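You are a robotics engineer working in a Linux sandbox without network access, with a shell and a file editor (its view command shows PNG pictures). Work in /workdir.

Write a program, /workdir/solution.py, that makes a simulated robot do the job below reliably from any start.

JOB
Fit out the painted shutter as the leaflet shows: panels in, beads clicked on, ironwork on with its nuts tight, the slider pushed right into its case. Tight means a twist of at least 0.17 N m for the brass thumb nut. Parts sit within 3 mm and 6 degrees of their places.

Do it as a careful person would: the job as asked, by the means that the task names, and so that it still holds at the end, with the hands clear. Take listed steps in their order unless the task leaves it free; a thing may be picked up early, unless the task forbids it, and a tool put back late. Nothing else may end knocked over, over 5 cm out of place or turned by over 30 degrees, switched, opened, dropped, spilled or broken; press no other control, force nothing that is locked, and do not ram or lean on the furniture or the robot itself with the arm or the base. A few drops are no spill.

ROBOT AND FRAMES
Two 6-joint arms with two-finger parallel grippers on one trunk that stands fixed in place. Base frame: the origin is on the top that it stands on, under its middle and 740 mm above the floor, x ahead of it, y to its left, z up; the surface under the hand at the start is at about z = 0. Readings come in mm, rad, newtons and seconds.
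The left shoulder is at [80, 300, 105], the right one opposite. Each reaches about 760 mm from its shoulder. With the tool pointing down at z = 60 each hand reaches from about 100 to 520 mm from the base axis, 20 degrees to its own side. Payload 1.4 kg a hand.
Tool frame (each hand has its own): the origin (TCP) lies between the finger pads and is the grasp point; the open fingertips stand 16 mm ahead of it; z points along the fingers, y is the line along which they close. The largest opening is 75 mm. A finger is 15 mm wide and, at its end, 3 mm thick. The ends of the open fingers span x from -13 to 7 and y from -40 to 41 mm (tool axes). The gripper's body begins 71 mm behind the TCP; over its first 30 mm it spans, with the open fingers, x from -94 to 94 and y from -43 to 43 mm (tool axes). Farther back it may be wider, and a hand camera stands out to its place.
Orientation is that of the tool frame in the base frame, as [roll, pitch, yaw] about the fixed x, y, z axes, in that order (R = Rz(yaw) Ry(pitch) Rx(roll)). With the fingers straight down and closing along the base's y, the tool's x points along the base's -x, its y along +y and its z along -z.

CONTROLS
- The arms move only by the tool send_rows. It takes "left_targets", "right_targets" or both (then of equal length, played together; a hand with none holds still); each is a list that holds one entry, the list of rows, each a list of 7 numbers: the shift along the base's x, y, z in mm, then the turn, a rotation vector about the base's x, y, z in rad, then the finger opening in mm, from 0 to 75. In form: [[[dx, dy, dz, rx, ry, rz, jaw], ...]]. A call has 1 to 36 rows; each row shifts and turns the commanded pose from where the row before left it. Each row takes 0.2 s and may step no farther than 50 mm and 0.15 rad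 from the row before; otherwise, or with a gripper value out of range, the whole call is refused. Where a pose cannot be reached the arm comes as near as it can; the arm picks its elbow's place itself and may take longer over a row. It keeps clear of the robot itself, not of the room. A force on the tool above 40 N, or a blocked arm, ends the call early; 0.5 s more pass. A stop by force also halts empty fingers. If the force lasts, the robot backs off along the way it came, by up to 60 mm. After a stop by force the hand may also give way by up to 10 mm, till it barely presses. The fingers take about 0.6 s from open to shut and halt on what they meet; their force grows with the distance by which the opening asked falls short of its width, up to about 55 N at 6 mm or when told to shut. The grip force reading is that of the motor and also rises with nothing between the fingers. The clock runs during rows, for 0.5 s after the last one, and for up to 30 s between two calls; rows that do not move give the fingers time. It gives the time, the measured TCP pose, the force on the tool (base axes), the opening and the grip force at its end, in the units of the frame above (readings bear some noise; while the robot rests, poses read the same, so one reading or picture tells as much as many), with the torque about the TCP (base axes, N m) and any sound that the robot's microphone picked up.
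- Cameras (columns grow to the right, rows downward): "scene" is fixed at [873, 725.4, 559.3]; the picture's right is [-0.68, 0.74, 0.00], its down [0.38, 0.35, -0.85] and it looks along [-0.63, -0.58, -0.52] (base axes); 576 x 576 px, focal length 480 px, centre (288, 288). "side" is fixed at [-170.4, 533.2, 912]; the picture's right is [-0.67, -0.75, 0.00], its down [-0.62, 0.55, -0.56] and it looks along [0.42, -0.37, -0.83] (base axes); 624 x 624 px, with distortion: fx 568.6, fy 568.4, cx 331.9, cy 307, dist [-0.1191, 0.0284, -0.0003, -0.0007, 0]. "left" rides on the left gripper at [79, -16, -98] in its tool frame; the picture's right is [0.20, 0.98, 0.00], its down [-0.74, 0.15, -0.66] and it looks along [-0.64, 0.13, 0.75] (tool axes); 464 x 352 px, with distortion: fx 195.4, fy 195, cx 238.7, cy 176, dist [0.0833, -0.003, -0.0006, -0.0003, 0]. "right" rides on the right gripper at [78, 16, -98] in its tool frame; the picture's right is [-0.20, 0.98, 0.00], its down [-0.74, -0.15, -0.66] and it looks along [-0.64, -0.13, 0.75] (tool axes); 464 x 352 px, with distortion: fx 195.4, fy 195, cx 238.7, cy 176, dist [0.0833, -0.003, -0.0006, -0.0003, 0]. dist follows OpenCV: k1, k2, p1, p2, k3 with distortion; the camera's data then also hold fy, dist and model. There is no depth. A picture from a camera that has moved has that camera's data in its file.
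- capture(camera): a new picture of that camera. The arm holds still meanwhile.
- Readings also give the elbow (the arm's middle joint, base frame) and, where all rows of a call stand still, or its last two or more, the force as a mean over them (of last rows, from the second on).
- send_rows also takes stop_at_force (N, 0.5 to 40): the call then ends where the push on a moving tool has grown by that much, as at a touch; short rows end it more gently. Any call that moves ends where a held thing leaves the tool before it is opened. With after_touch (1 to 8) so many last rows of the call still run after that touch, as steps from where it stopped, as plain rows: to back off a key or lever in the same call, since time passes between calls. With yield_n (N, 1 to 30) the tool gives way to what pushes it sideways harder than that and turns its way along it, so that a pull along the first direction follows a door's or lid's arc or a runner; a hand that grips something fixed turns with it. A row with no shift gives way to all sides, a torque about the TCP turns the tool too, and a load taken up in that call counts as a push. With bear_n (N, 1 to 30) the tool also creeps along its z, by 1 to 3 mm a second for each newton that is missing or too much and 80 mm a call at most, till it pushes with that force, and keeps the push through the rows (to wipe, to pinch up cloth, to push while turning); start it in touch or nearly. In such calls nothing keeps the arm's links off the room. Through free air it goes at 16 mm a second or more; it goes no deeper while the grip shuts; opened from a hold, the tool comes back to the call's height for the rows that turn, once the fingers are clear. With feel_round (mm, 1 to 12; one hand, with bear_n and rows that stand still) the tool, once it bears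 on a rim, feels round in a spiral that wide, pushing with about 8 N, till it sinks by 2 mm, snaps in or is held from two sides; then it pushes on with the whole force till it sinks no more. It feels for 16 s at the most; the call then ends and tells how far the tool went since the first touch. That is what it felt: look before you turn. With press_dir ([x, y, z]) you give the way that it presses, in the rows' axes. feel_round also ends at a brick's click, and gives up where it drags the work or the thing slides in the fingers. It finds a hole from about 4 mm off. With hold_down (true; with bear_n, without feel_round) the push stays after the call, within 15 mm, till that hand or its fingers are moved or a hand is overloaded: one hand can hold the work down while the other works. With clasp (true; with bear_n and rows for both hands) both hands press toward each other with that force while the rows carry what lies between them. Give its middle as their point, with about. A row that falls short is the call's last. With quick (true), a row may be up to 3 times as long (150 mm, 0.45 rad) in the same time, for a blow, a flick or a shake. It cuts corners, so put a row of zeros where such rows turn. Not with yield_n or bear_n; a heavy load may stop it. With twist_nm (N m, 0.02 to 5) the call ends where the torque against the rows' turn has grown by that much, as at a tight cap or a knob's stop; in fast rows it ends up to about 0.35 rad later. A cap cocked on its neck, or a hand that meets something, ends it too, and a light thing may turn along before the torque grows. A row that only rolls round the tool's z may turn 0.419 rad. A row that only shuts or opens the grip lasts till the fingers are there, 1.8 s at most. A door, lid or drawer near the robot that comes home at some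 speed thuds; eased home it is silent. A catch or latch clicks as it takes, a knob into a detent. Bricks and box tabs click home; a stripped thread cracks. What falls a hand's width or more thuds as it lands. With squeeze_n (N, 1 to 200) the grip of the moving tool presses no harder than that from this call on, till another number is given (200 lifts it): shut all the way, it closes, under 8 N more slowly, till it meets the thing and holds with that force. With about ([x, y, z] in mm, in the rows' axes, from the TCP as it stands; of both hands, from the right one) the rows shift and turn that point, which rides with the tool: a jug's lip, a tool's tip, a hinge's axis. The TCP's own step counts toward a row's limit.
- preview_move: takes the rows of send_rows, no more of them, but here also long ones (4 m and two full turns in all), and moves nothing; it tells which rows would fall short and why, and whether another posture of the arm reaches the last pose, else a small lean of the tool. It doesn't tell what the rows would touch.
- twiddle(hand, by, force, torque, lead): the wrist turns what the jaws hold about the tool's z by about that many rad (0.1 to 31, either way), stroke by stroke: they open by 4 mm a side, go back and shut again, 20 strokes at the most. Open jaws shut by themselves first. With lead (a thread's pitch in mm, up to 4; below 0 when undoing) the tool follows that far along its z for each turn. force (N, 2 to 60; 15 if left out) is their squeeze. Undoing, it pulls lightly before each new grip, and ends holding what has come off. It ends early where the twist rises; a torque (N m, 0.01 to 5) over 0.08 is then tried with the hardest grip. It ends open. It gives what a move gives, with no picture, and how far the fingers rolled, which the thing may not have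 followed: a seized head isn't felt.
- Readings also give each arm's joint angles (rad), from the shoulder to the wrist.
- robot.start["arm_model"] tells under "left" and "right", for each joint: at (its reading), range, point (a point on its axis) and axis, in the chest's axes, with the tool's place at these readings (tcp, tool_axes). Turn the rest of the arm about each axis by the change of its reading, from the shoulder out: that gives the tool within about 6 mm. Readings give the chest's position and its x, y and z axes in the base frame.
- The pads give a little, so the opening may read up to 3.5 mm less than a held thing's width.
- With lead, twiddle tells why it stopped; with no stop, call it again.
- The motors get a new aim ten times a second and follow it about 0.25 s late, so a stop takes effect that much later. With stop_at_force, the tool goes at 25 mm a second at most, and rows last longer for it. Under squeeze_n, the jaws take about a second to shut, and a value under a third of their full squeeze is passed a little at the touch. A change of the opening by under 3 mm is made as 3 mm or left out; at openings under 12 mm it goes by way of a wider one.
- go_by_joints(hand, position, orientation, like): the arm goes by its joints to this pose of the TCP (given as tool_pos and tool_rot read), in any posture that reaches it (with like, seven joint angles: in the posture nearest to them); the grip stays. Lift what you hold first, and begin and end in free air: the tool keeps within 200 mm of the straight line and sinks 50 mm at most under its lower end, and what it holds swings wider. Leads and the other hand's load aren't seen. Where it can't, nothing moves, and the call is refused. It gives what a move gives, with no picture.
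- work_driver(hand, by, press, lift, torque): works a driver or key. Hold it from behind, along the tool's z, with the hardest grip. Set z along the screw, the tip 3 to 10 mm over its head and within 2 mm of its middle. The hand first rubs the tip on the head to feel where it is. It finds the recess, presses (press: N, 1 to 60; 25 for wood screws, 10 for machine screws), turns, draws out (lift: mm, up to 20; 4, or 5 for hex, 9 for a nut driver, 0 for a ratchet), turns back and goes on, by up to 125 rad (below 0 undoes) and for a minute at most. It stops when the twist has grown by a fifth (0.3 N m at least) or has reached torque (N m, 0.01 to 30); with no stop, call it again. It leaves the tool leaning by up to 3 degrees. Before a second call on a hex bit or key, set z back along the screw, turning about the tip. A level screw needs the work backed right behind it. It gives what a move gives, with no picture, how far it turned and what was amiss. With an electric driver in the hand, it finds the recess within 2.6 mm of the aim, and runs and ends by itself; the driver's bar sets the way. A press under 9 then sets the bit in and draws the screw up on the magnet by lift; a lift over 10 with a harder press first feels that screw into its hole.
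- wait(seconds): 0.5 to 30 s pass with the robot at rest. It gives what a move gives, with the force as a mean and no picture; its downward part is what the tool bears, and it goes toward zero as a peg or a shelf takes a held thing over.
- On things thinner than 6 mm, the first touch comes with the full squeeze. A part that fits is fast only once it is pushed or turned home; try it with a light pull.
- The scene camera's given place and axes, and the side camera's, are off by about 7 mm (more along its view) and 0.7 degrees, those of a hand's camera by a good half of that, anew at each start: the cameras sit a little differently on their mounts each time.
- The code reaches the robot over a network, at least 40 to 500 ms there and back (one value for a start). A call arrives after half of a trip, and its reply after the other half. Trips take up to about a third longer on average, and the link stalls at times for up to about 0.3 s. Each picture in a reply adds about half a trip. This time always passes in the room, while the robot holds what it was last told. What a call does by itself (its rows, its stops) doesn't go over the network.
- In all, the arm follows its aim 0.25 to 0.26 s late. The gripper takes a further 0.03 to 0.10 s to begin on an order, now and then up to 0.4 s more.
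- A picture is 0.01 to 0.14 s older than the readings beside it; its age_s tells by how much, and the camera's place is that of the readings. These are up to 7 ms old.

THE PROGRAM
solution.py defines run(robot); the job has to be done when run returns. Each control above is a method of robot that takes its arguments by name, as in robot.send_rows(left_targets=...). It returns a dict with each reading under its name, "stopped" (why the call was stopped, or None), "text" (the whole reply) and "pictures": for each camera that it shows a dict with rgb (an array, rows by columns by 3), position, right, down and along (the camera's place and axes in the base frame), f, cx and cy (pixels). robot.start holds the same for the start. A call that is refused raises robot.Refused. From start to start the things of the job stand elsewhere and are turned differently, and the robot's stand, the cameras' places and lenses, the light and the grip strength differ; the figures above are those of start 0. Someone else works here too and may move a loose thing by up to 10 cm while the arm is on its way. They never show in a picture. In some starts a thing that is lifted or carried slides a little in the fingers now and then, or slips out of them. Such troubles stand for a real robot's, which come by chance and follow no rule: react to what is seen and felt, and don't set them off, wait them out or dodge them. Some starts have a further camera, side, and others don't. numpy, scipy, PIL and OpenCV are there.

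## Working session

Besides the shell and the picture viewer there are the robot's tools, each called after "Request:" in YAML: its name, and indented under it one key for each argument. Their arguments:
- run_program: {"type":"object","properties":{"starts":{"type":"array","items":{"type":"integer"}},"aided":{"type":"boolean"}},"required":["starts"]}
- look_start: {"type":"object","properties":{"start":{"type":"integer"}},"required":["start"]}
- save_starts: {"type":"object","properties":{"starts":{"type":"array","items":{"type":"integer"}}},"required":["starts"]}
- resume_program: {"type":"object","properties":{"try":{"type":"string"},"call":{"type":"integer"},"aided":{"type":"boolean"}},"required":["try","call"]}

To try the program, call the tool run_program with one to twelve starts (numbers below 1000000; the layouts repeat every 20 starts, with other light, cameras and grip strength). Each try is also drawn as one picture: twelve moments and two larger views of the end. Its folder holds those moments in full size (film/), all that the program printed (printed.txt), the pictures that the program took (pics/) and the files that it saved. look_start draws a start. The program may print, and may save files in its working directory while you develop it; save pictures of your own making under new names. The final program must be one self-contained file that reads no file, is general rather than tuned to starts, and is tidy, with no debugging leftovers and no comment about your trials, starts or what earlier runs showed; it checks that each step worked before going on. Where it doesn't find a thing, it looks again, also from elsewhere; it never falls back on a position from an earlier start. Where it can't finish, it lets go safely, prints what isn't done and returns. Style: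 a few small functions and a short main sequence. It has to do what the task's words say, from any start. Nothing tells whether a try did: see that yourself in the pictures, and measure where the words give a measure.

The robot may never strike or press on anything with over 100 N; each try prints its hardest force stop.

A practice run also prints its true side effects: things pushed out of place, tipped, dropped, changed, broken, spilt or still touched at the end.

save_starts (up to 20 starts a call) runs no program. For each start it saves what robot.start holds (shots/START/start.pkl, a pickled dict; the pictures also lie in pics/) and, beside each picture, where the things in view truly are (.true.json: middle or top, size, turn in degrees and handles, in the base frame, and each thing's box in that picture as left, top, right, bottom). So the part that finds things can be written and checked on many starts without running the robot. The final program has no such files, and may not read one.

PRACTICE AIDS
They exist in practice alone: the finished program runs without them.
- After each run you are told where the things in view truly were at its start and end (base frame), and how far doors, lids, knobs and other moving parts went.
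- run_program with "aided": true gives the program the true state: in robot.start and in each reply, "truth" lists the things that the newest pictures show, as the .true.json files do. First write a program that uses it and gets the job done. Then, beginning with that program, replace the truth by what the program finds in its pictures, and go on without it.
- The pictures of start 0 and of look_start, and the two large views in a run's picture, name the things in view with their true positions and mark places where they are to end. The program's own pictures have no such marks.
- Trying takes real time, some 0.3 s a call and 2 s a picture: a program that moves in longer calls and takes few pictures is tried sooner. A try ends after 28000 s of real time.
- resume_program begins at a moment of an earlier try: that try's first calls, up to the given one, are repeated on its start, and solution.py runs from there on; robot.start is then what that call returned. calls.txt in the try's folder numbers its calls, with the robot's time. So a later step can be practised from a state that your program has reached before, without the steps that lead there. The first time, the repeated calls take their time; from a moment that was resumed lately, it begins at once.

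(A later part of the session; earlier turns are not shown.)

```bash
cd /workdir && cat src/a_model.py
```

```text
"""Fits out the painted shutter: panels, beads, ironwork, nuts and slider.

All poses are 4 x 4 matrices in mm, in shutter axes: the origin lies on the bench under the shutter's
middle, x points toward the hinge side, z up. A part's own origin is the middle of its underside, with
x along its length. The hand cameras fit edge models of the shutter and the parts to each picture;
every such fit also refines a model of the arm's errors.
"""
import copy
import itertools

import cv2
import numpy as np
from numpy.linalg import inv, norm
from scipy.ndimage import gaussian_filter, map_coordinates
from scipy.optimize import linprog
from scipy.spatial import ConvexHull
from scipy.spatial.transform import Rotation

# ---------------------------------------------------------------- poses


def shift(x, y, z):
    T = np.eye(4)
    T[:3, 3] = x, y, z
    return T


def turn(axis, angle):
    T, i, j = np.eye(4), (axis + 1) % 3, (axis + 2) % 3
    T[i, i] = T[j, j] = np.cos(angle)
    T[j, i], T[i, j] = np.sin(angle), -np.sin(angle)
    return T


def spot(x, y, z, degrees=0):
    return shift(x, y, z) @ turn(2, np.radians(degrees))


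def from_vector(d):
    T = shift(*d[:3])
    T[:3, :3] = cv2.Rodrigues(np.array(d[3:], float))[0]
    return T


def to_vector(T):
    return np.r_[T[:3, 3], Rotation.from_matrix(T[:3, :3]).as_rotvec()]


def carry(T, points):
    return np.asarray(points) @ T[:3, :3].T + T[:3, 3]


def unit(v):
    return v / np.maximum(norm(v, axis=-1, keepdims=True), 1e-9)


def ramp(value, zero, one):
    return ((value - zero) / (one - zero)).clip(0, 1)


def spread(mm, degrees):
    """Standard deviations of a pose, as six numbers."""
    return np.r_[np.broadcast_to(mm, 3), np.radians(np.broadcast_to(degrees, 3))]


def heading(T):
    return np.degrees(np.arctan2(T[1, 0], T[0, 0]))


def apart(A, B):
    """How far the origins of two poses, and points 50 mm from them, lie apart."""
    return norm(to_vector(inv(A) @ B) * (1, 1, 1, 50, 50, 50))


# ---------------------------------------------------------------- shapes

ANY, RED, PLY, TEAL, ORANGE, BLACK, BRASS, STEEL, BENCH = range(9)
# Weighted log brightness, log red / green and log blue / green of each material.
COLOURS = np.array([[2.05, .17, -.27], [1.98, .60, -.32], [2.20, .16, -.34], [2.18, -.40, -.03],
                    [2.02, .60, -.60], [1.72, .06, -.06], [1.95, .33, -1.2], [2.05, .08, -.10],
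                    [2.05, .18, -.26]])
BOARD_RGB = np.array([157, 133, 92])
BOARD, TOP, PLATE = 9.0, 36.7, 3.0    # heights of the board, of the shutter's face and of an iron plate


def box(xs, ys, zs):
    return np.array(list(itertools.product(xs, ys, zs)), float)


def rod(a, b, radius, sides=16):
    axis = unit(np.subtract(b, a))
    u = unit(np.cross(axis, (0, 1, 0) if abs(axis[1]) < .9 else (1, 0, 0)))
    t = np.arange(sides) * 2 * np.pi / sides
    ring = radius * (1 + 3.3 / sides ** 2) * (np.outer(np.cos(t), u) + np.outer(np.sin(t), np.cross(axis, u)))
    return np.vstack([ring + a, ring + b])


class Shape:
    """Convex solids, each (corners, material), and upright holes, each (x, y, radius), in its plate."""

    def __init__(self, solids, holes=()):
        self.solids, self.holes = solids, holes
        self.corners = np.vstack([corners for corners, _ in solids])
        self.materials = np.array([material for _, material in solids])
        planes, first, ends, faces = [], [], [], []
        for corners, _ in solids:
            hull = ConvexHull(corners)
            sides, face = np.unique(hull.equations.round(4) + 0., axis=0, return_inverse=True)
            first.append(sum(map(len, planes)))
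            planes.append(sides)
            face = face.ravel() + first[-1]
            for (f, k), g in np.ndenumerate(hull.neighbors):
                if g > f and face[f] != face[g]:
                    ends.append(corners[np.delete(hull.simplices[f], k)])
                    faces.append((face[f], face[g]))
        self.planes, self.first = np.vstack(planes), np.array(first)
        self.ends, self.faces = np.array(ends), np.array(faces)
        self.radius = norm(self.corners, axis=1).max()
        self.middle = (self.corners.min(0) + self.corners.max(0)) / 2
        skin = np.linspace(self.ends[:, 0], self.ends[:, 1], 15).reshape(-1, 3)
        self.skin = skin[np.unique((skin // 9).astype(int), axis=0, return_index=True)[1]]

    def hit(self, eye, rays):
        """Multiple of each ray at which it first meets the shape, and the material and the normal there."""
        slope = (rays @ self.planes[:, :3].T + 1e-12).astype(np.float32)
        t = -(self.planes[:, :3] @ eye + self.planes[:, 3]).astype(np.float32) / slope
        enter = np.maximum.reduceat(np.where(slope < 0, t, -1e9), self.first, 1)
        leave = np.minimum.reduceat(np.where(slope > 0, t, 1e9), self.first, 1)
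        enter[(enter > leave) | (enter < 0)] = 1e9
        depth = enter.min(1)
        return depth, self.materials[enter.argmin(1)], self.planes[abs(t - depth[:, None]).argmin(1), :3]

    def distance(self, points):
        heights = (points @ self.planes[:, :3].T + self.planes[:, 3]).astype(np.float32)
        return np.maximum.reduceat(heights, self.first, 1).min(1)


STUDS = [(88.3, 125), (88.3, -125), (-93, 175), (-93, 15), (-93, -45)]
PINS = [(88.3, 151), (88.3, 99), (88.3, -99), (88.3, -151), (-77, -165), (-109, -165)]


def shutter_shape():
    """The frame with its rebates, tongues, studs and pins, on its board on the bench."""
    solids = []
    for zs, x, y in (((TOP - 10, TOP), 46, 55.8), ((BOARD, TOP - 10), 37.4, 47.4)):
        solids += [(box((s * x, s * 125), (-200, 200), zs), RED) for s in (1, -1)]
        solids += [(box((-x, x), ys, zs), RED) for ys in ((-200, -85 - y), (y - 85, 85 - y), (85 + y, 200))]
    for middle, s in itertools.product((85, -85), (1, -1)):
        solids += [(box((s * 47.6, s * 52.4), (middle - 58.5, middle + 58.5), (TOP, TOP + 4.8)), PLY),
                   (box((-29.7, 29.7), (middle + s * 57.6, middle + s * 62.4), (TOP, TOP + 4.8)), PLY),
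                   (box((s * 85, s * 137), (2 * middle, 2.5 * middle), (BOARD, BOARD + 10)), PLY)]
    solids += [(rod((x, y, TOP), (x, y, TOP + 13.5), 2.7, 8), STEEL) for x, y in STUDS]
    solids += [(rod((x, y, TOP), (x, y, TOP + 6.6), 2.1, 8), STEEL) for x, y in PINS]
    return Shape(solids + [(box((-149.7, 229.2), (-449, 449), (0, BOARD)), PLY),
                           (box((-900, 900), (-1500, 1500), (-50, 0)), BENCH)])


def bead_shape(length):
    return Shape([(box((.4 - length / 2, length / 2 - .4), (-8.55, 8.55), (.6, 13.1)), TEAL)])


BOW = [(-57, 0, 6), (-40, 0, 25), (-20, 0, 36.8), (20, 0, 36.8), (40, 0, 25), (57, 0, 6)]
SHUTTER = shutter_shape()
SHAPES = {
    "panel": Shape([(box((-54.9, 54.9), (-45, 45), (1.2, 9.3)), ORANGE),
                    (box((-30, 30), (-20.2, 20.2), (9.3, 20.5)), ORANGE)]),
    "long bead": bead_shape(138),
    "short bead": bead_shape(80),
    "hinge": Shape([(box((-36, 36), (-37, 22), (0, PLATE)), BLACK), (box((-25, 25), (22, 29), (0, PLATE)), BLACK),
                    (rod((-25, 29.6, 7.6), (25, 29.6, 7.6), 7.3), BLACK)],
                   [(0, -14.8, 3.6), (26, -14.8, 3), (-26, -14.8, 3)]),
    "case": Shape([(box((-84, 84), (-22, 22), (0, 3.4)), BLACK),
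                   (box((-29, 84), (-8.6, 8.6), (3.4, 18)), BLACK)],
                  [(-69, 0, 3.7), (51, 16, 3.1), (51, -16, 3.1)]),
    "handle": Shape([(box((s * 52, s * 95), (-13, 13), (0, PLATE)), BLACK) for s in (1, -1)]
                    + [(rod(a, b, 5.1, 12), BLACK) for a, b in zip(BOW, BOW[1:])],
                    [(80, 0, 3.6), (-80, 0, 3.6)]),
    "nut": Shape([(rod((0, 0, 8), (0, 0, 19.6), 11.7, 24), BRASS), (rod((0, 0, 0), (0, 0, 8), 7.5), BRASS),
                  (rod((0, 0, -.1), (0, 0, 19.7), 2.7, 12), ANY)]),
    "slider": Shape([(box((-62, 62), (-5, 5), (0, 10)), STEEL),
                     (np.vstack([rod((-41.5, 0, 20.7), (-41.5, 0, 31), 7.8),
                                 rod((-41.5, 0, 31), (-41.5, 0, 33.6), 5.2)]), BRASS)]),
}
# The leaflet's steps, in order: each kind of part with its places.
STEPS = {
    "panel": [spot(0, y, TOP - 10, 90) for y in (85, -85)],
    "long bead": [spot(x, y, TOP, 90) for y in (85, -85) for x in (50, -50)],
    "short bead": [spot(0, y, TOP) for y in (-145, -25, 25, 145)],
    "hinge": [spot(103.1, y, TOP, -90) for y in (-125, 125)],
    "case": [spot(-93, -114, TOP, -90)],
    "handle": [spot(-93, 95, TOP, -90)],
    "nut": [spot(x, y, TOP + PLATE) for x, y in STUDS],
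    "slider": [spot(-93, -150, TOP + 3.8, -90)],
}
UP, OUTSIDE = np.array([0., 0, 1]), np.array([0., -1, 0])
# For each kind: the side it comes from, how far from its place it first meets something, and how far when it is in.
ENTRIES = {"panel": (UP, 11, 0), "long bead": (UP, 5, 0), "short bead": (UP, 13.5, 0), "hinge": (UP, 13.5, 0),
           "case": (UP, 13.5, 0), "handle": (UP, 13.5, 0), "nut": (UP, 10.5, 4.2), "slider": (OUTSIDE, 110.5, 0)}
TWO_WAY = ("panel", "long bead", "short bead", "handle", "nut")    # alike after half a turn
# The stances in which parts may lie besides upright, as degrees of roll about their x.
ROLLS = {"long bead": (90, -90, 180), "short bead": (90, -90, 180), "handle": (102,), "nut": (62, 90, 180),
         "slider": (82, -82)}


def rolled(kind, degrees):
    return shift(*SHAPES[kind].middle) @ turn(0, np.radians(degrees)) @ shift(*-SHAPES[kind].middle)


def laid(kind, roll):
    """A part's pose when it is rolled so and touches the level 0."""
    corners = SHAPES[kind].corners
    return shift(0, 0, corners[:, 2].min() - carry(rolled(kind, roll), corners)[:, 2].min()) @ rolled(kind, roll)


def stance(kind, pose):
    """The roll of the stance that is nearest to a pose."""
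    return max((0, *ROLLS.get(kind, ())), key=lambda roll: (pose @ rolled(kind, -roll))[2, 2])


def variants(kind, pose):
    """The poses in which a part is the same as in this one."""
    turns = range(0, 360, 20) if kind == "nut" else (0, 180) if kind in TWO_WAY else [0]
    return [pose @ spot(0, 0, 0, degrees) for degrees in turns]


def nearest_alike(kind, pose, other):
    """Of the poses that look like this one, the nearest to another.

    A bead's groove is too faint to see; where all else is even, the bead is taken to have tipped outward.
    """
    alike = variants(kind, pose) + (variants(kind, pose @ rolled(kind, 180)) if "bead" in kind else [])
    return max(alike, key=lambda p: np.trace(p[:3, :3].T @ other[:3, :3]) + .3 * p[:2, 2] @ unit(p[:2, 3]))


def way_to_go(kind, pose, place):
    """How far a part is from its place along its way in; infinite where it is off that way."""
    out, miss = ENTRIES[kind][0], (pose - place)[:3, 3]
    askew = min(norm(to_vector(inv(p) @ pose)[3:]) for p in variants(kind, place))
    return miss @ out if norm(np.cross(miss, out)) < (9 if kind == "slider" else 4.5) and askew < .25 else np.inf


def entered(kind, pose, place):
    return way_to_go(kind, pose, place) < ENTRIES[kind][1] - 2


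class Trouble(Exception):
    """A step did not work out."""


class Part:
    """A part where it is believed to be; a held part's pose is relative to the tool."""

    def __init__(self, kind, pose, score=0.):
        self.kind, self.shape, self.pose, self.score = kind, SHAPES[kind], pose, score
        self.fitted = self.whole = self.sure = self.studied = False

    def middle(self):
        return carry(self.pose, self.shape.middle)

    def level(self):
        return (self.pose @ rolled(self.kind, -stance(self.kind, self.pose)))[2, 2] > np.cos(.04)

    def overlaps(self, other):
        return any(p.shape.distance(carry(inv(p.pose) @ q.pose, .7 * q.shape.skin + .3 * q.shape.middle)).min() < 0
                   for p, q in ((self, other), (other, self)))
```

```bash
cd /workdir && cat src/c_arm.py; cat exp/e8.py exp/e10.py mk.sh
```

```text
# ---------------------------------------------------------------- arms

DOWN = np.diag([-1., 1, -1, 1])                        # the tool with its fingers straight down
FLANGE = shift(-44, 0, -166.25) @ DOWN                 # the tool as seen from the wrist
LOW = np.array([-2.4, -1.5, -1.0, -3.05, -1.5, -2.04])
HIGH = np.array([2.4, 2.0, 1.45, -.06, 1.5, 2.04])
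# The left hand's finger outlines as its camera sees them, each from its root outside over the tip to the inside.
FINGERS = np.array([[[5.3, -25.7, -59.5], [5.4, -25.6, -54.7], [5.3, -8.1, -12.7], [4.9, -3.5, 14.1],
                     [4.6, -.8, 16.3], [-11.4, -.4, 9.3], [-50.5, -2.8, -35.5]],
                    [[3.3, 24.5, -65.6], [5.0, 22.6, -49.4], [5.3, 6.9, -12.4], [5.1, 2.0, 15.3],
                     [3.9, 0, 16.0], [-6.6, -1.5, 12.4], [-49.4, 1.7, -32.4]]])
# Errors of an arm: its foot, joint zeros, sag, the tool's seat, and what holds near the last look alone.
ERRORS = np.r_[spread((20, 20, 5), (1, 1, 3.5)), np.radians([2.5] * 4 + [5] + [.8] * 5), spread(1, .3), spread(.8, .2)]
LOCAL = slice(22, 28)
# Added doubts for a view that fits badly, each with its price: the model fails near there, or the board has been pushed.
MISTRUST = [(np.r_[np.zeros(22), spread(8, 2)], .08), (np.r_[spread((30, 30, 0), (0, 0, 4)), np.zeros(22)], .1)]


def forward(a):
    """The tool's pose, from the arm's foot, at joint angles a."""
    return (turn(2, a[0]) @ shift(20, 0, 105) @ turn(1, a[1]) @ shift(0, 0, 264) @ turn(1, a[2]) @ shift(245, 0, 60)
            @ turn(1, a[3]) @ shift(0, 0, -74) @ turn(0, a[4]) @ turn(2, a[5]) @ FLANGE)


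def inverse(tool):
    """Joint angles for tool poses given from the arm's foot; out of reach the elbow is past its limit."""
    x, y, up, _ = np.moveaxis(tool @ inv(FLANGE), (-2, -1), (0, 1))
    swing, forearm = np.arctan2(y[3], x[3]), np.hypot(245, 60)
    out, aside = np.cos(swing) * x + np.sin(swing) * y, np.cos(swing) * y - np.sin(swing) * x
    pitch = np.arctan2(out[2], up[2])
    r, z = out[3] - 20 + 74 * np.sin(pitch), up[3] - 105 + 74 * np.cos(pitch)
    bend = np.arccos(np.clip((r * r + z * z - 264 ** 2 - forearm ** 2) / (2 * 264 * forearm), -1, 1))
    shoulder = np.arctan2(r, z) - np.arctan2(forearm * np.sin(bend), 264 + forearm * np.cos(bend))
    elbow = bend - np.arctan2(245, 60)
    return np.stack([swing, shoulder, elbow, pitch - shoulder - elbow, -np.arcsin(np.clip(aside[2], -1, 1)),
                     np.arctan2(aside[0], aside[1])], -1)


TUCKED = inverse(shift(270, 0, 200) @ turn(1, -.26) @ DOWN)


def stretch(a):
    """From 0 to 1: how near the arm is to being straight, where its model no longer holds well."""
    return ramp(a[..., 2], -.55, -.95)


def joint_path(corners, step=.12):
    """Joint angles in even steps from the first corner through the others."""
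    path = []
    for a, b in zip(corners, corners[1:]):
        count = int(max(np.abs(b - a).max() / step, norm(forward(a)[:3, 3] - forward(b)[:3, 3]) / (290 * step))) + 1
        path += [a + (b - a) * (k + 1) / count for k in range(count)]
    return path


def routes(arm, start, goal):
    """Ways for the tool from one pose to another: straight, then level at several heights, then more and more drawn in."""
    a, b = inverse(start), inverse(goal)
    straight = [start, *map(forward, joint_path([a, b]))]
    for lift in (None, 0, 12, 25):
        heights = np.linspace(start[2, 3], goal[2, 3], len(straight))
        route = [shift(0, 0, (z if lift is None else heights.max() + lift) - T[2, 3]) @ T for z, T in zip(heights, straight)]
        if arm.slack(inverse(np.array(route))).min() > min(0, arm.slack(a) - .001):
            yield route[1:] if lift is None else route + [goal]
    for tuck in (0, .1, .2, .35, .6, 1):
        corners = [a, *(end + tuck * (TUCKED - end) * (0, 1, 1, 1, 1, 0) for end in (a, b)), b]
        yield list(map(forward, joint_path(corners)))


def between(A, B, t):
    T = shift(*(A[:3, 3] + t * (B[:3, 3] - A[:3, 3])))
    T[:3, :3] = A[:3, :3] @ from_vector(t * to_vector(inv(A) @ B))[:3, :3]
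    return T


def rows_through(poses, jaw):
    return [[*map(float, B[:3, 3] - A[:3, 3]), *map(float, to_vector(B @ inv(A))[3:].round(9)), jaw]
            for A, B in zip(poses, poses[1:])]


class Arm:
    """One arm with its hand camera. Its methods take and give true poses, in shutter axes."""

    def __init__(self, robot, name, sounds):
        self.robot, self.name, self.sounds, self.side = robot, name, sounds, 1 if name == "left" else -1
        self.foot = shift(60, 300 * self.side, 0)           # in the robot's axes
        self.stand = self.foot                              # in shutter axes, once the shutter is found
        self.errors, self.doubt = np.zeros(len(ERRORS)), np.diag(ERRORS ** 2)
        self.reply, self.jaw, self.parked, self.other = robot.start, 75., False, None
        self.held = self.grasp = self.taken = None          # the part in the hand, the grip and its first pose there
        self.lost = None                                    # the kind and the last pose of a part that slipped out
        self.shunned, self.previewed = [], {}               # tool poses that went wrong, and those asked about
        self.strokes = {}                                   # for each tilt, the tool poses that turn the next nut
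        self.looked_from, self.gains = self.reading(), 1
        self.mount = self.given_mount = inv(self.foot @ self.reading()) @ View(robot.start["pictures"][name]).pose

    def read(self, what):
        return self.reply[f"{self.name}_{what}"]

    def reading(self):
        T = shift(*self.read("tool_pos"))
        T[:3, :3] = Rotation.from_euler("xyz", self.read("tool_rot")).as_matrix()
        return inv(self.foot) @ T

    def true(self, reading, errors=None):
        """Where the tool is when it reads so."""
        e, a = self.errors if errors is None else errors, inverse(reading)
        upper, fore, hand = np.sin(a[1]), np.cos(a[1] + a[2]), np.sin(a[1:4].sum())
        sag = [0, e[11] * upper + e[12] * fore, e[13] * fore, e[14] * hand, e[15] * np.sin(a[4]), 0]
        bent = forward(a + np.r_[0, e[6:11]] + sag) @ inv(forward(a)) @ reading
        return self.stand @ from_vector(e[:6]) @ bent @ from_vector(e[16:22] + e[LOCAL])

    def tool(self):
        return self.true(self.reading())

    def aim(self, goal):
        """The reading at which the tool is at the goal."""
        reading = inv(self.stand @ from_vector(self.errors[:6])) @ goal
        for _ in range(3):
            reading = reading @ inv(self.true(reading)) @ goal
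        return reading

    def call(self, control, **arguments):
        self.parked = False
        try:
            self.reply = getattr(self.robot, control)(**arguments)
        except self.robot.Refused as refusal:
            raise Trouble(f"a move was refused: {refusal}")
        self.sounds.add(str(self.reply.get("heard", "")))
        if self.held and self.read("gripper_width") < self.grasp.width - 6:
            self.held, self.lost = None, (self.held.kind, self.tool() @ self.held.pose)
            raise Trouble("it slipped out of the fingers")
        return self.reply

    def play(self, readings, jaw=None, rest=0, origin=None, **options):
        """Moves on through these readings, from the present one unless told otherwise. Returns why it stopped early."""
        self.jaw = self.jaw if jaw is None else float(min(jaw, 75))
        poses = [self.reading() if origin is None else origin]
        for goal in readings:
            step, start = to_vector(inv(poses[-1]) @ goal), poses[-1]
            count = int(max(norm(step[:3]) / 40, norm(step[3:]) / (.4 if options.get("quick") else .14))) + 1
            poses += [between(start, goal, (k + 1) / count) for k in range(count)]
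        rows = rows_through(poses + poses[-1:] * rest, self.jaw)
        for first in range(0, len(rows), 36):
            if self.call("send_rows", **{self.name + "_targets": [rows[first:first + 36]]}, **options)["stopped"]:
                break
        return self.reply["stopped"]

    def angles(self, goals):
        """Roughly, the joint readings at which the tool is at the goals."""
        return inverse(inv(self.stand @ from_vector(self.errors[:6])) @ goals) - np.r_[0, self.errors[6:11]]

    def slack(self, angles):
        """How far, in rad, joint readings are from the nearest limit; these bind both the read and the true angles."""
        zeros = np.r_[0, self.errors[6:11]]
        return np.minimum(angles + zeros.clip(max=0) - LOW, HIGH - angles - zeros.clip(0)).min(-1)

    def reaches(self, goal):
        """Whether the arm gets to a goal without meeting the robot; asked near the feet, with the other arm parked."""
        out, key = (goal - self.stand)[:2, 3], tuple(np.rint(goal[:3] * (30, 30, 30, .3)).flat)
        if self.other.parked and min(norm(out), norm((goal - self.other.stand)[:2, 3])) < 215 and key not in self.previewed:
            end = inverse(self.aim(shift(*-4 * unit(out), 0) @ goal))
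            path = joint_path([inverse(self.reading()), np.r_[end[0], TUCKED[1:5], end[5]], end], .35)
            rows = rows_through([self.reading(), *map(forward, path)], 75.)
            self.previewed[key] = "every row is in reach" in self.robot.preview_move(**{self.name + "_targets": [rows]})
        return self.previewed.get(key, True)

    def give_up(self, goal, why):
        """Ends a step, and has the planner prefer another tool pose next time."""
        self.shunned.append(goal)
        raise Trouble(why)

    def leaned(self, goal):
        """The goal, leaned outward as little as brings it within reach."""
        x, y = goal[:2, 3] - self.stand[:2, 3]
        pivot = spot(*goal[:3, 3], np.degrees(np.arctan2(y, x)))
        choices = np.array([pivot @ turn(1, -lean) @ inv(pivot) @ goal for lean in np.arange(0, .9, .02)])
        return choices[self.slack(self.angles(choices)).clip(max=.03).argmax()]

    def move(self, goal, **options):
        return self.play([self.aim(goal)], **options)

    def grip(self, opening):
        self.play([], opening, rest=1)
        return self.read("gripper_width")

    def press(self, way, newtons, **options):
        """Bears on something in a direction."""
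        way = unit((self.aim(shift(*10 * way) @ self.tool()) - self.reading())[:3, 3])
        self.play([], rest=6, bear_n=newtons, press_dir=way.tolist(), **options)

    def settle(self, goal, within=.7, tries=5, **options):
        """Creeps up to a goal in free air, against the joints' friction."""
        for _ in range(tries):
            if apart(self.tool(), goal) < within or self.move(goal, rest=1, **options):
                break

    def fingers(self, width):
        return (FINGERS + np.array([[[0, -width / 2, 0]], [[0, width / 2, 0]]])) * (1, self.side, 1)

    def capture(self):
        """A picture that knows the arm's reading and the hand's opening."""
        view = View(self.robot.capture(camera=self.name)["pictures"][self.name])
        view.rgb *= self.gains
        view.reading, view.width = inv(self.foot) @ view.pose @ inv(self.given_mount), self.read("gripper_width")
        return view

    def mask_hand(self, view):
        hand = np.zeros(view.free.shape, np.uint8)
        for u in view.pixels(carry(inv(self.mount), self.fingers(view.width))):
            cv2.fillPoly(hand, [np.rint(np.vstack([u, (u[-1, 0], 400), (u[0, 0], 400)])).astype(np.int32)], 1)
        hand[int(u[-1, 1]) - 15:] = 1
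        view.free &= cv2.dilate(hand, np.ones((7, 7))) == 0

    def calibrate_mount(self, views):
        """Finds the camera's true place on the hand from the open fingers' outlines."""
        ends = self.fingers(75)
        edge = np.repeat(range(6), (6, 25, 14, 1, 4, 25))
        t = np.concatenate([(np.arange(n) + .5) / n for n in np.bincount(edge)])[:, None]
        points = (ends[:, edge] * (1 - t) + ends[:, edge + 1] * t).reshape(-1, 3)
        tangents = ((ends[:, edge + 1] - ends[:, edge]) * np.array([-1, 1])[:, None, None] * self.side).reshape(-1, 3)
        sides, prior = np.tile((ANY, BLACK), (len(points), 1)), np.diag(spread((3, 3, 6), .4) ** -2)

        def seen(d):
            back = inv(self.given_mount @ from_vector(d))
            return carry(back, points), *views[0].normals(carry(back, points), tangents @ back[:3, :3].T)

        def contrast(d):
            there, normal, _ = seen(d)
            pixels = views[0].pixels(there) + np.array([-3, 3])[:, None, None] * normal
            return sum(-np.diff(tint(view.colours(pixels))[..., 0], axis=0).clip(-.2, 0).mean() for view in views)

        d = max((np.r_[xyz, 0, 0, 0.] for xyz in box(range(-9, 10, 3), range(-9, 10, 3), range(-20, 21, 4))), key=contrast)
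        for reach in (8, 6, 4, 3, 2, 2):
            there, normal, moves = seen(d)
            jacobian, H, g = -np.c_[moves, np.cross(there, moves)], prior.copy(), -prior @ d
            for view in views:
                offset, merit = find_edges(view, view.pixels(there), normal, sides, reach)
                weight = 4 / len(views) * merit / (1 + (4 * offset / reach) ** 2)
                H += jacobian.T @ (jacobian * weight[:, None])
                g += jacobian.T @ (weight * offset)
            d = d + np.linalg.solve(H, g)
        self.mount = self.given_mount @ from_vector(d)

    def fade(self, view):
        """Forgets what was local to the last look, the more the farther this one is from it."""
        keep = .9 * np.exp(-norm(to_vector(inv(self.looked_from) @ view.reading) * (1, 1, 1, 200, 200, 200)) / 60)
        far, last = stretch(inverse(view.reading)), self.errors[LOCAL]
        fresh = np.diag(ERRORS[LOCAL] * (1 + 7 * far * bool(self.held))) ** 2 + np.outer(last, last)
        self.errors[LOCAL] *= keep
        self.doubt[LOCAL] *= keep
        self.doubt[:, LOCAL] *= keep
        self.doubt[LOCAL, LOCAL] += fresh * (1 - keep ** 2)
        self.looked_from = view.reading

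    def absorb(self, view, parts, rough):
        """Fits a view and folds the camera pose that it shows into the arm's errors, as a Kalman filter.

        While the model is still rough, the fit starts from many poses. Returns how well the view fits.
        """
        expected = view.pose = self.true(view.reading) @ self.mount
        jacobian = np.array([to_vector(inv(expected) @ self.true(view.reading, self.errors + d) @ self.mount)
                             for d in np.eye(len(ERRORS)) * 1e-5]).T / 1e-5
        before, fits = jacobian @ self.doubt @ jacobian.T, []
        rough = bool(rough or np.trace(before[:3, :3]) > 20)
        for view.pose in camera_guesses(view, before) if rough else [expected]:
            after, agreement = fit_camera(view, expected, before, parts, (14, 10, 7) * rough + (8, 5, 3, 2, 2))
            miss = to_vector(inv(expected) @ view.pose)
            fits.append((agreement - .06 * bool(fits) - miss @ inv(before) @ miss / 400, after, view.pose))
            if fits[-1][0] > .62:
                break
        agreement, after, view.pose = max(fits, key=lambda fit: fit[0])
        gain, errors = self.doubt @ jacobian.T @ inv(before), self.errors
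        for _ in range(3):
            miss = to_vector(inv(self.true(view.reading) @ self.mount) @ view.pose)
            self.errors = errors + gain @ (miss + jacobian @ (self.errors - errors))
        self.doubt = self.doubt - gain @ (before - after) @ gain.T
        return agreement

    def learn(self, view, parts, rough=False):
        """Refines the arm's model by a view; one that fits badly is tried again, trusting the model less."""
        self.fade(view)
        errors, doubt, outcomes = self.errors, self.doubt, []
        for mistrust, price in [(0 * ERRORS, 0)] + MISTRUST:
            self.errors, self.doubt = errors, doubt + np.diag(mistrust ** 2)
            outcomes.append((self.absorb(view, parts, rough) - price, self.errors, self.doubt, view.pose))
            if rough or outcomes[0][0] > .55:
                break
        agreement, self.errors, self.doubt, view.pose = max(outcomes, key=lambda outcome: outcome[0])
        if len(outcomes) > 1:
            say("  mistrust %.2f %.2f %.2f" % tuple(o[0] for o in outcomes), self.errors[LOCAL][:3])
        return agreement

    def calibrate(self, views, order):
        """Fits the arm's model afresh to views of the shutter, taken in this order. Tells whether they agree."""
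        self.errors, self.doubt = np.zeros(len(ERRORS)), np.diag(ERRORS ** 2)
        self.calibrate_mount(views)
        for view in views:
            self.mask_hand(view)
        agreements = [self.learn(views[k], [], rough=True) for k in order]
        say(" ".join("%.2f" % a for a in agreements), self.errors[:3], np.degrees(self.errors[3:11]), 100 * white_balance(views))
        if min(agreements[:2]) < .5:
            return False
        self.gains = white_balance(views)
        for view in views:
            view.rgb *= self.gains
        return True


def whole(job,R,skip=True,before=lambda kind,k:None):
    for kind,places in STEPS.items():
        for k,place in enumerate(places):
            SNAPS[R.n]=snap(job);before(kind,k)
            try: job.fit(kind,place)
            except Trouble as t:
                say('FAILED',kind,k,t);print('FAILED',kind,k,t)
                if not skip:return
                try: job.free_hand()
                except Trouble as t: say('free',t)
    job.park(job.working);say('END')
def begin(R):
    job=Job(R);job.survey()
    say('start',which(R),'missing',[k for k in STEPS if sum(p.kind==k for p in job.parts)<len(STEPS[k])],' '.join('%s%.2f'%(p.kind[:2],p.score) for p in job.parts))
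    return job
def main(R): whole(begin(R),R,False)
def wall_test(job,R):
    kind='short bead'
    for k,(roll,x) in enumerate(((0,20),(90,20),(0,-10),(-90,20))):
        try:
            part=job.next_part(kind,spot(0,200,0));target=spot(x,232,9,0)@laid(kind,roll*.7)
            cost,move=transfer(job.arms,kind,part.pose,[target,spot(x,232,9,180)@laid(kind,roll*.7)],job.others(part))
            arm,grip,pose=move;say(kind,'to wall',cost,mm(pose));job.pick(arm,part,grip);job.set_down(arm,pose)
            push=spot(x,266,9+16+3,0)@DOWN
            job.travel(arm,shift(0,0,45)@push,0);job.look(arm);arm.settle(push);arm.move(shift(0,-50,0)@push,stop_at_force=8);arm.move(push);job.rise(arm,40)
            part.pose=spot(x,210,9,0);part.sure=False
            job.fit(kind,STEPS[kind][3-k])
        except (Trouble,TypeError) as t:say('FAILED',t);job.free_hand()
def main(R):
    job=begin(R)
    if which(R)==4: wall_test(job,R)
    else: whole(job,R,False)
#!/bin/sh
cd /workdir; cat src/a_model.py src/b_vision.py src/c_arm.py $(ls src/d_*.py src/e_*.py 2>/dev/null) src/dev.py "$@" > solution.py && python -c "import solution"
```

```bash
cd /workdir && cat src/dev.py; cat exp/e12a.py; cat ed.py off.py su.sh dr.sh sy.sh; ls runs | tail -30
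```

```text
# ======== DEV
import pickle, time, re, os, traceback
np.set_printoptions(precision=1,suppress=True,linewidth=200)
FILES={}
def out(name,mode='wb'):
    if name not in FILES: FILES[name]=open(name,mode)
    return FILES[name]
def keep(name,item): pickle.dump(item,out(name));out(name).flush()
def say(*a,end='\n'): print(*a,end=end,file=out('say.txt','w'),flush=True)
class Overtime(BaseException): pass
WALL=7000
def mm(T): return '('+' '.join('%.1f'%v for v in to_vector(T)*(1,1,1,57.3,57.3,57.3))+')'
def brief(arm):
    t=[l for l in arm.reply['text'].split('\n') if not re.match(r'(left|right)[_ ](tool|force|moment|grip|joint|elbow|mean)|chest|time_s|truth',l)]
    t=re.sub(r'; the commanded pose[^/]*| \((left|right) hand\)|the (left|right) tool |stopped in ','',' / '.join(t)).replace('the force on the tool changed by as much as was asked','FORCE')
    return 'F%s w%.1f %s'%(np.array(arm.read('force')),arm.read('gripper_width'),t[:200])
def light(r): return {**r,'pictures':{c:None for c in r.get('pictures',{})}}
class Rec:
    def __init__(s,robot):
        s.r=robot; s.Refused=robot.Refused; s.start=robot.start; s.truth=robot.start.get('truth'); s.n=0; s.t0=time.time(); s.waited=s.sim=s.previews=0
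        keep('log.stream',('start',{},light(robot.start)))
    def __getattr__(s,n):
        if n.startswith('__'): raise AttributeError(n)
        def f(**k):
            t=time.time()
            if t-s.t0>WALL: raise Overtime
            r=getattr(s.r,n)(**k)
            if n=='preview_move': s.previews+=1;return r
            r['wall']=time.time()-t; r['cpu']=time.process_time(); s.waited+=r['wall']; s.sim=r.get('time_s',s.sim)
            keep('log.stream',(n,k,light(r))); s.truth=r.get('truth',s.truth); s.n+=1
            return r
        return f
def snap(job):
    d=dict(parts=[(p.kind,p.pose,p.score,p.fitted) for p in job.parts],working=job.working and job.working.name,
      arms=[{k:v for k,v in vars(a).items() if k not in('robot','held','grasp','sounds','previewed','other','strokes')} for a in job.arms])
    for a in d['arms']: a['reply']={k:v for k,v in a['reply'].items() if k!='pictures'}
    return pickle.loads(pickle.dumps(d))
def restore(job,d):
    job.parts=[]
    for k,pose,sc,f in d['parts']:
        p=Part(k,pose,sc);p.fitted=f;p.sure=True;job.parts.append(p)
    for a,v in zip(job.arms,d['arms']):
        vars(a).update(v)
        if a.name==d['working']:job.working=a
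SNAPS={};LOOKS=[]
_learn=Arm.learn
def learn(arm,view,parts,**k):
    a=_learn(arm,view,parts,**k);view.look=dict(n=view.n,arm=arm.name,pose=view.pose.copy(),mount=arm.mount,gains=arm.gains,width=view.width,agreement=a,held=False,
        part=None,parts=[(q.kind,q.pose.copy(),q.fitted) for q in parts]);LOOKS.append(view.look)
    return a
Arm.learn=learn
def note_held(view,arm,parts):
    view.look.update(held=True,part=(arm.held.kind,arm.held.pose.copy(),arm.held.score),before=arm.taken.copy(),parts=[(q.kind,q.pose.copy(),q.fitted) for q in parts])
def note_part(views,p):
    for v in views:v.look.update(part=(p.kind,p.pose.copy(),p.score),parts=[q for q in v.look['parts'] if q[2] or q[0]!=p.kind or norm((q[1]-p.pose)[:3,3])>25])
def after_tight(job,arm):pass
TABLE={0: [873.0, 725.0, 559.0], 1: [1027.0, 992.0, 647.0], 2: [854.0, 797.0, 456.0], 3: [-318.0, 815.0, 563.0], 4: [-587.0, 935.0, 531.0], 5: [3.0, 67.0, 1156.0], 6: [961.0, 1674.0, 510.0], 7: [210.0, 1009.0, 592.0], 8: [-634.0, 1102.0, 386.0], 9: [-28.0, 1021.0, 346.0], 10: [-471.0, 1146.0, 544.0], 11: [-560.0, 1190.0, 486.0], 12: [-376.0, 1110.0, 614.0], 13: [933.0, 1055.0, 650.0], 14: [-586.0, 1020.0, 522.0], 15: [-360.0, 915.0, 499.0], 16: [7.0, -493.0, 1036.0], 17: [-269.0, 966.0, 570.0], 18: [217.0, 1426.0, 553.0], 19: [17.0, -571.0, 898.0]}
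def which(R): return min(TABLE,key=lambda s:norm(np.subtract(R.start["pictures"]["scene"]["position"],TABLE[s])))
_capture=Arm.capture
def capture(arm):
    v=_capture(arm);v.n=getattr(arm.robot,'n',0);return v
Arm.capture=capture
def run(robot):
    R=Rec(robot);t=time.process_time()
    try: main(R)
    except Overtime: say('OVERTIME');print('OVERTIME')
    except Exception: say(traceback.format_exc());print('CRASH')
    finally:
        import resource
        say('calls',R.n,'previews',R.previews,'cpu %.0f'%(time.process_time()-t),'waited %.0f'%R.waited,'wall %.0f'%(time.time()-R.t0),'sim',R.sim,'MB',resource.getrusage(0).ru_maxrss//1024)
        pickle.dump(SNAPS,open('snaps.pkl','wb'));pickle.dump(LOOKS,open('looks.pkl','wb'))
_fit=Job.fit
def fit(job,kind,place):
    if not SNAPS: say('start',which(job.robot),'missing',[k for k in STEPS if sum(p.kind==k for p in job.parts)<len(STEPS[k])],' '.join('%s%.2f'%(p.kind[:2],p.score) for p in job.parts))
    SNAPS[job.robot.n]=snap(job)
    try: return _fit(job,kind,place)
    except Trouble as t: say('FAILED',kind,t);raise
Job.fit=fit
def sub(path,old,new,count=1):
    s=open(path).read();assert s.count(old)>=1,(path,old);open(path,'w').write(s.replace(old,new,count))
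A,B,C,D,J=['/workdir/src/'+n for n in('a_model.py','b_vision.py','c_arm.py','d_plan.py','e_job.py')]
import sys,pickle,time,types
sys.path.insert(0,'/workdir')
import lg,lay
src=''.join(open(f'/workdir/src/{n}.py').read() for n in ('a_model','b_vision','c_arm','d_plan','e_job'))
exec(compile(src,'src','exec'))
np.set_printoptions(precision=1,suppress=True,linewidth=170)
def say(*a,end='\n'):print(*a,end=end)
class Fake:
    def __init__(s,start): s.start=start
    def capture(s,camera): return {'pictures':{camera:s.pic}}
def survey(run,start):
    L=pickle.load(open(lg.rundir(run,start)+'/log.pkl','rb'));R=Fake(L[0][2])
    arms={n:Arm(R,n,set()) for n in('left','right')};views={'left':[],'right':[],'scene':[]}
    for n,k,r in L:
        if 'left_tool_pos' in r:last=r
        if n=='capture':
            c=k['camera'];R.pic=r['pictures'][c]
            if c in arms: arms[c].reply=last;views[c].append(arms[c].capture())
            else: views[c].append(View(R.pic))
    return R,arms,views
def frame_truth(i):
    lb=[t['centre'] for t in lay.truth(i%20) if t['name'].startswith('long')]
    return min(c[0] for c in lb)+25,lb[0][1]+305
def overlay(view,parts=(),s=2,held=None,mount=None,shutter=True):
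    im=cv2.resize((255*(view.rgb/255)**.75).astype(np.uint8),None,fx=s,fy=s,interpolation=cv2.INTER_CUBIC)
    back=inv(view.pose);scene=[(SHUTTER,back)]+[(p.shape,back@p.pose) for p in parts]
    if held is not None: scene.append((held.shape,inv(mount)@held.pose))
    for k,(sh,po) in enumerate(scene):
        if k==0 and not shutter: continue
        pts=outline(view,sh,po,scene,False)[0]
        for u in (view.pixels(pts)+.5)*s-.5:
            cv2.circle(im,(int(round(u[0])),int(round(u[1]))),0 if s<3 else 1,(0,255,0) if k==0 else (255,0,255),-1)
    return im
def mm(T): return '('+' '.join('%.1f'%v for v in to_vector(T)*(1,1,1,57.3,57.3,57.3))+')'
#!/bin/sh
for d in runs/$(printf %03d $1)_start*; do printf "%s cpu%s:" ${d##*start} "$(tail -1 $d/say.txt | cut -d' ' -f6)"; grep -o -E "TROUBLE [0-9]+ [a-z ]{14}|ASTRAY|CAUGHT|SLID|  search" $d/say.txt | sed -E 's/TROUBLE [0-9]+ //' | sort | uniq -c | tr '\n' ';' | sed 's/  */ /g'; echo; done
#!/bin/sh
# dr.sh RUN START: compact story
grep -v -E "track|^    |confirm|hover|pressed|in\?|  at grip .*width|slipped out|^  stop|stroke" /workdir/runs/$(printf %03d $1)_start$2/say.txt | sed -E 's/([0-9])\.[0-9]([ )])/\1\2/g; s/-0\b/0/g; s/  */ /g; s/ F\[.*//; s/(locate [0-9.]+ [0-9]+ [a-z ]+[0-9]) [0-9. ]*/\1 /; s/ result ([0-9]+ [0-9.]+).*/ ok \1/; s/ set down ([0-9]+).*/ down/' | cut -c1-${W:-120}
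#!/bin/sh
# sy.sh RUN START [pattern to drop]
grep -v -E "track|search .* \[\]|^  File|^    |Traceback|${3:-zzzz}" /workdir/runs/$(printf %03d $1)_start$2/say.txt | sed -e 's/-0\.0\b/0/g; s/\b0\.0\b/0/g; s/  */ /g' | cut -c1-${W:-190}
011_start9
012_start14
012_start37
012_start38
012_start4
013_start11
013_start37
013_start38
013_start4
014_start42
014_start43
014_start45
014_start50
014_start51
014_start55
015_start17
015_start51
015_start55
016_start40
016_start41
016_start44
016_start46
016_start47
016_start48
016_start49
016_start52
016_start57
016_start58
016_start59
016_start75
```

```bash
cd /workdir && grep -n "^def \|^class \|    def " src/b_vision.py; sed -n '/^def ground/,/^def examine/p' src/b_vision.py | head -70
```

```text
4:def tint(rgb):
10:class View:
13:    def __init__(self, picture):
24:    def pixels(self, points):
32:    def normals(self, points, tangents):
38:    def shows(self, pixels):
42:    def without(self, parts, material):
53:    def colours(self, pixels):
58:def cast(scene, rays):
71:def edge_points(shape, eye, focal):
93:def outline(view, shape, pose, scene, creases):
112:def find_edges(view, pixels, normal, sides, reach):
139:def edge_terms(view, shape, pose, scene, reach, creases=False):
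151:def adjoint(T):
157:def scene_of(view, parts):
162:def fit_camera(view, expected, doubt, parts, reaches):
176:def fit_part(views, part, others, doubt, reaches=(8, 5, 3, 2, 2), about=None):
198:def likeness(colour, material):
215:def shaded(colour, material):
221:def top_view(view, middle, half, z, cell):
230:def white_balance(views):
238:def stencil(solids, degrees, cell, rim):
248:def best_matches(layers, angles, cell, rim, least, most):
258:def shutter_match(views, middle, half, angles):
270:def camera_guesses(view, doubt):
280:def ground(points, parts=()):
287:def resting(shape, pose, parts):
299:def on_sight_line(view, seen, kind, degrees, roll, parts):
314:def inside_score(views, part):
328:def refit(views, kind, pose, others):
339:def examine(views, kind, pose, others):
354:def coverage(views, shape, point, others):
371:    def covered(poses):
382:def tumbled(views, kind, point, others):
405:    def fitted(pose):
414:def plan_layers(view, kind, roll, middle, half, fitted):
425:def detect(view, kind, middle, half, fitted):
def ground(points, parts=()):
    """Heights of what lies uppermost at some points."""
    eye = np.r_[points[:, :2].mean(0), 5000]
    scene = [(SHUTTER, shift(*-eye))] + [(p.shape, shift(*-eye) @ p.pose) for p in parts]
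    return (1 - cast(scene, points * (1, 1, 0) - eye)[0].clip(max=1)) * eye[2]


def resting(shape, pose, parts):
    """The poses in which a shape may rest about there: level, and aslant where it lies across an edge."""
    middle, skin = carry(pose, shape.middle), carry(pose, shape.skin)
    under = ground(skin, parts)
    poses = [shift(0, 0, np.sort(under)[len(under) // 2] - skin[:, 2].min() + shape.corners[:, 2].min()) @ pose]
    if np.ptp(under) > 2:
        lift, a, b = linprog([1, 0, 0], -np.c_[np.ones(len(skin)), (skin - middle)[:, :2]], skin[:, 2] - under,
                             bounds=[(None, None), (-.5, .5), (-.5, .5)]).x
        poses.append(shift(*middle) @ from_vector([0, 0, lift, *np.arctan([b, -a]), 0]) @ shift(*-middle) @ pose)
    return poses


def on_sight_line(view, seen, kind, degrees, roll, parts):
    """Resting poses of a part, so turned and rolled, whose middle the camera sees where it sees a point."""
    shape, sight, poses = SHAPES[kind], view.pose[:3, 3] - seen, []
    for level in (BOARD, 0, 25, 45):
        pose = spot(0, 0, level, degrees) @ laid(kind, roll)
        middle = carry(pose, shape.middle)
        pose = shift(*seen + sight * (middle - seen)[2] / sight[2] - middle) @ pose
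        for guess in resting(shape, pose, parts):
            higher = carry(guess, shape.middle)[2] - middle[2]
            guess = shift(*sight[:2] * higher / sight[2], 0) @ guess
            if abs(higher) < 11 and all(apart(guess, other) > 2 for other in poses):
                poses.append(guess)
    return poses


def inside_score(views, part):
    """From 0 to 1: whether the part's body has its colour and enough of it is in view."""
    mix, score = np.random.default_rng(0), 1.
    for material in set(part.shape.materials) - {STEEL, ANY}:
        points = np.vstack([mix.dirichlet(np.full(len(corners), 1.5 / len(corners)), 60) @ corners
                            for corners, m in part.shape.solids if m == material])
        pixels = [view.pixels(carry(inv(view.pose) @ part.pose, points)) for view in views]
        seen = np.array([view.shows(u) for view, u in zip(views, pixels)])
        colour = np.array([tint(view.colours(u[None])[0]) for view, u in zip(views, pixels)])
        like = np.maximum(likeness(colour, material), shaded(colour, material))
        score *= ramp(seen.mean(1).max(), .1, .4) * ramp((like * seen).sum() / (seen.sum() + 1), .1, .6)
    return score


def refit(views, kind, pose, others):
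    """A part that lies about there, fitted and scored. Only several views can tell its height and its slant."""
    part = Part(kind, pose)
    doubt = spread((8, 8, .4), (.3, .3, 8)) if part.level() else spread((8, 8, 2), (5, 5, 8))
    fit_part(views, part, others, doubt, (5, 3, 3, 2, 2) if kind == "nut" else (8, 5, 3, 2, 2))
    if len(views) > 1:
        fit_part(views, part, others, spread(2, 3), (5, 3, 2, 2))
    part.score *= inside_score(views, part)
    return part


def examine(views, kind, pose, others):
```

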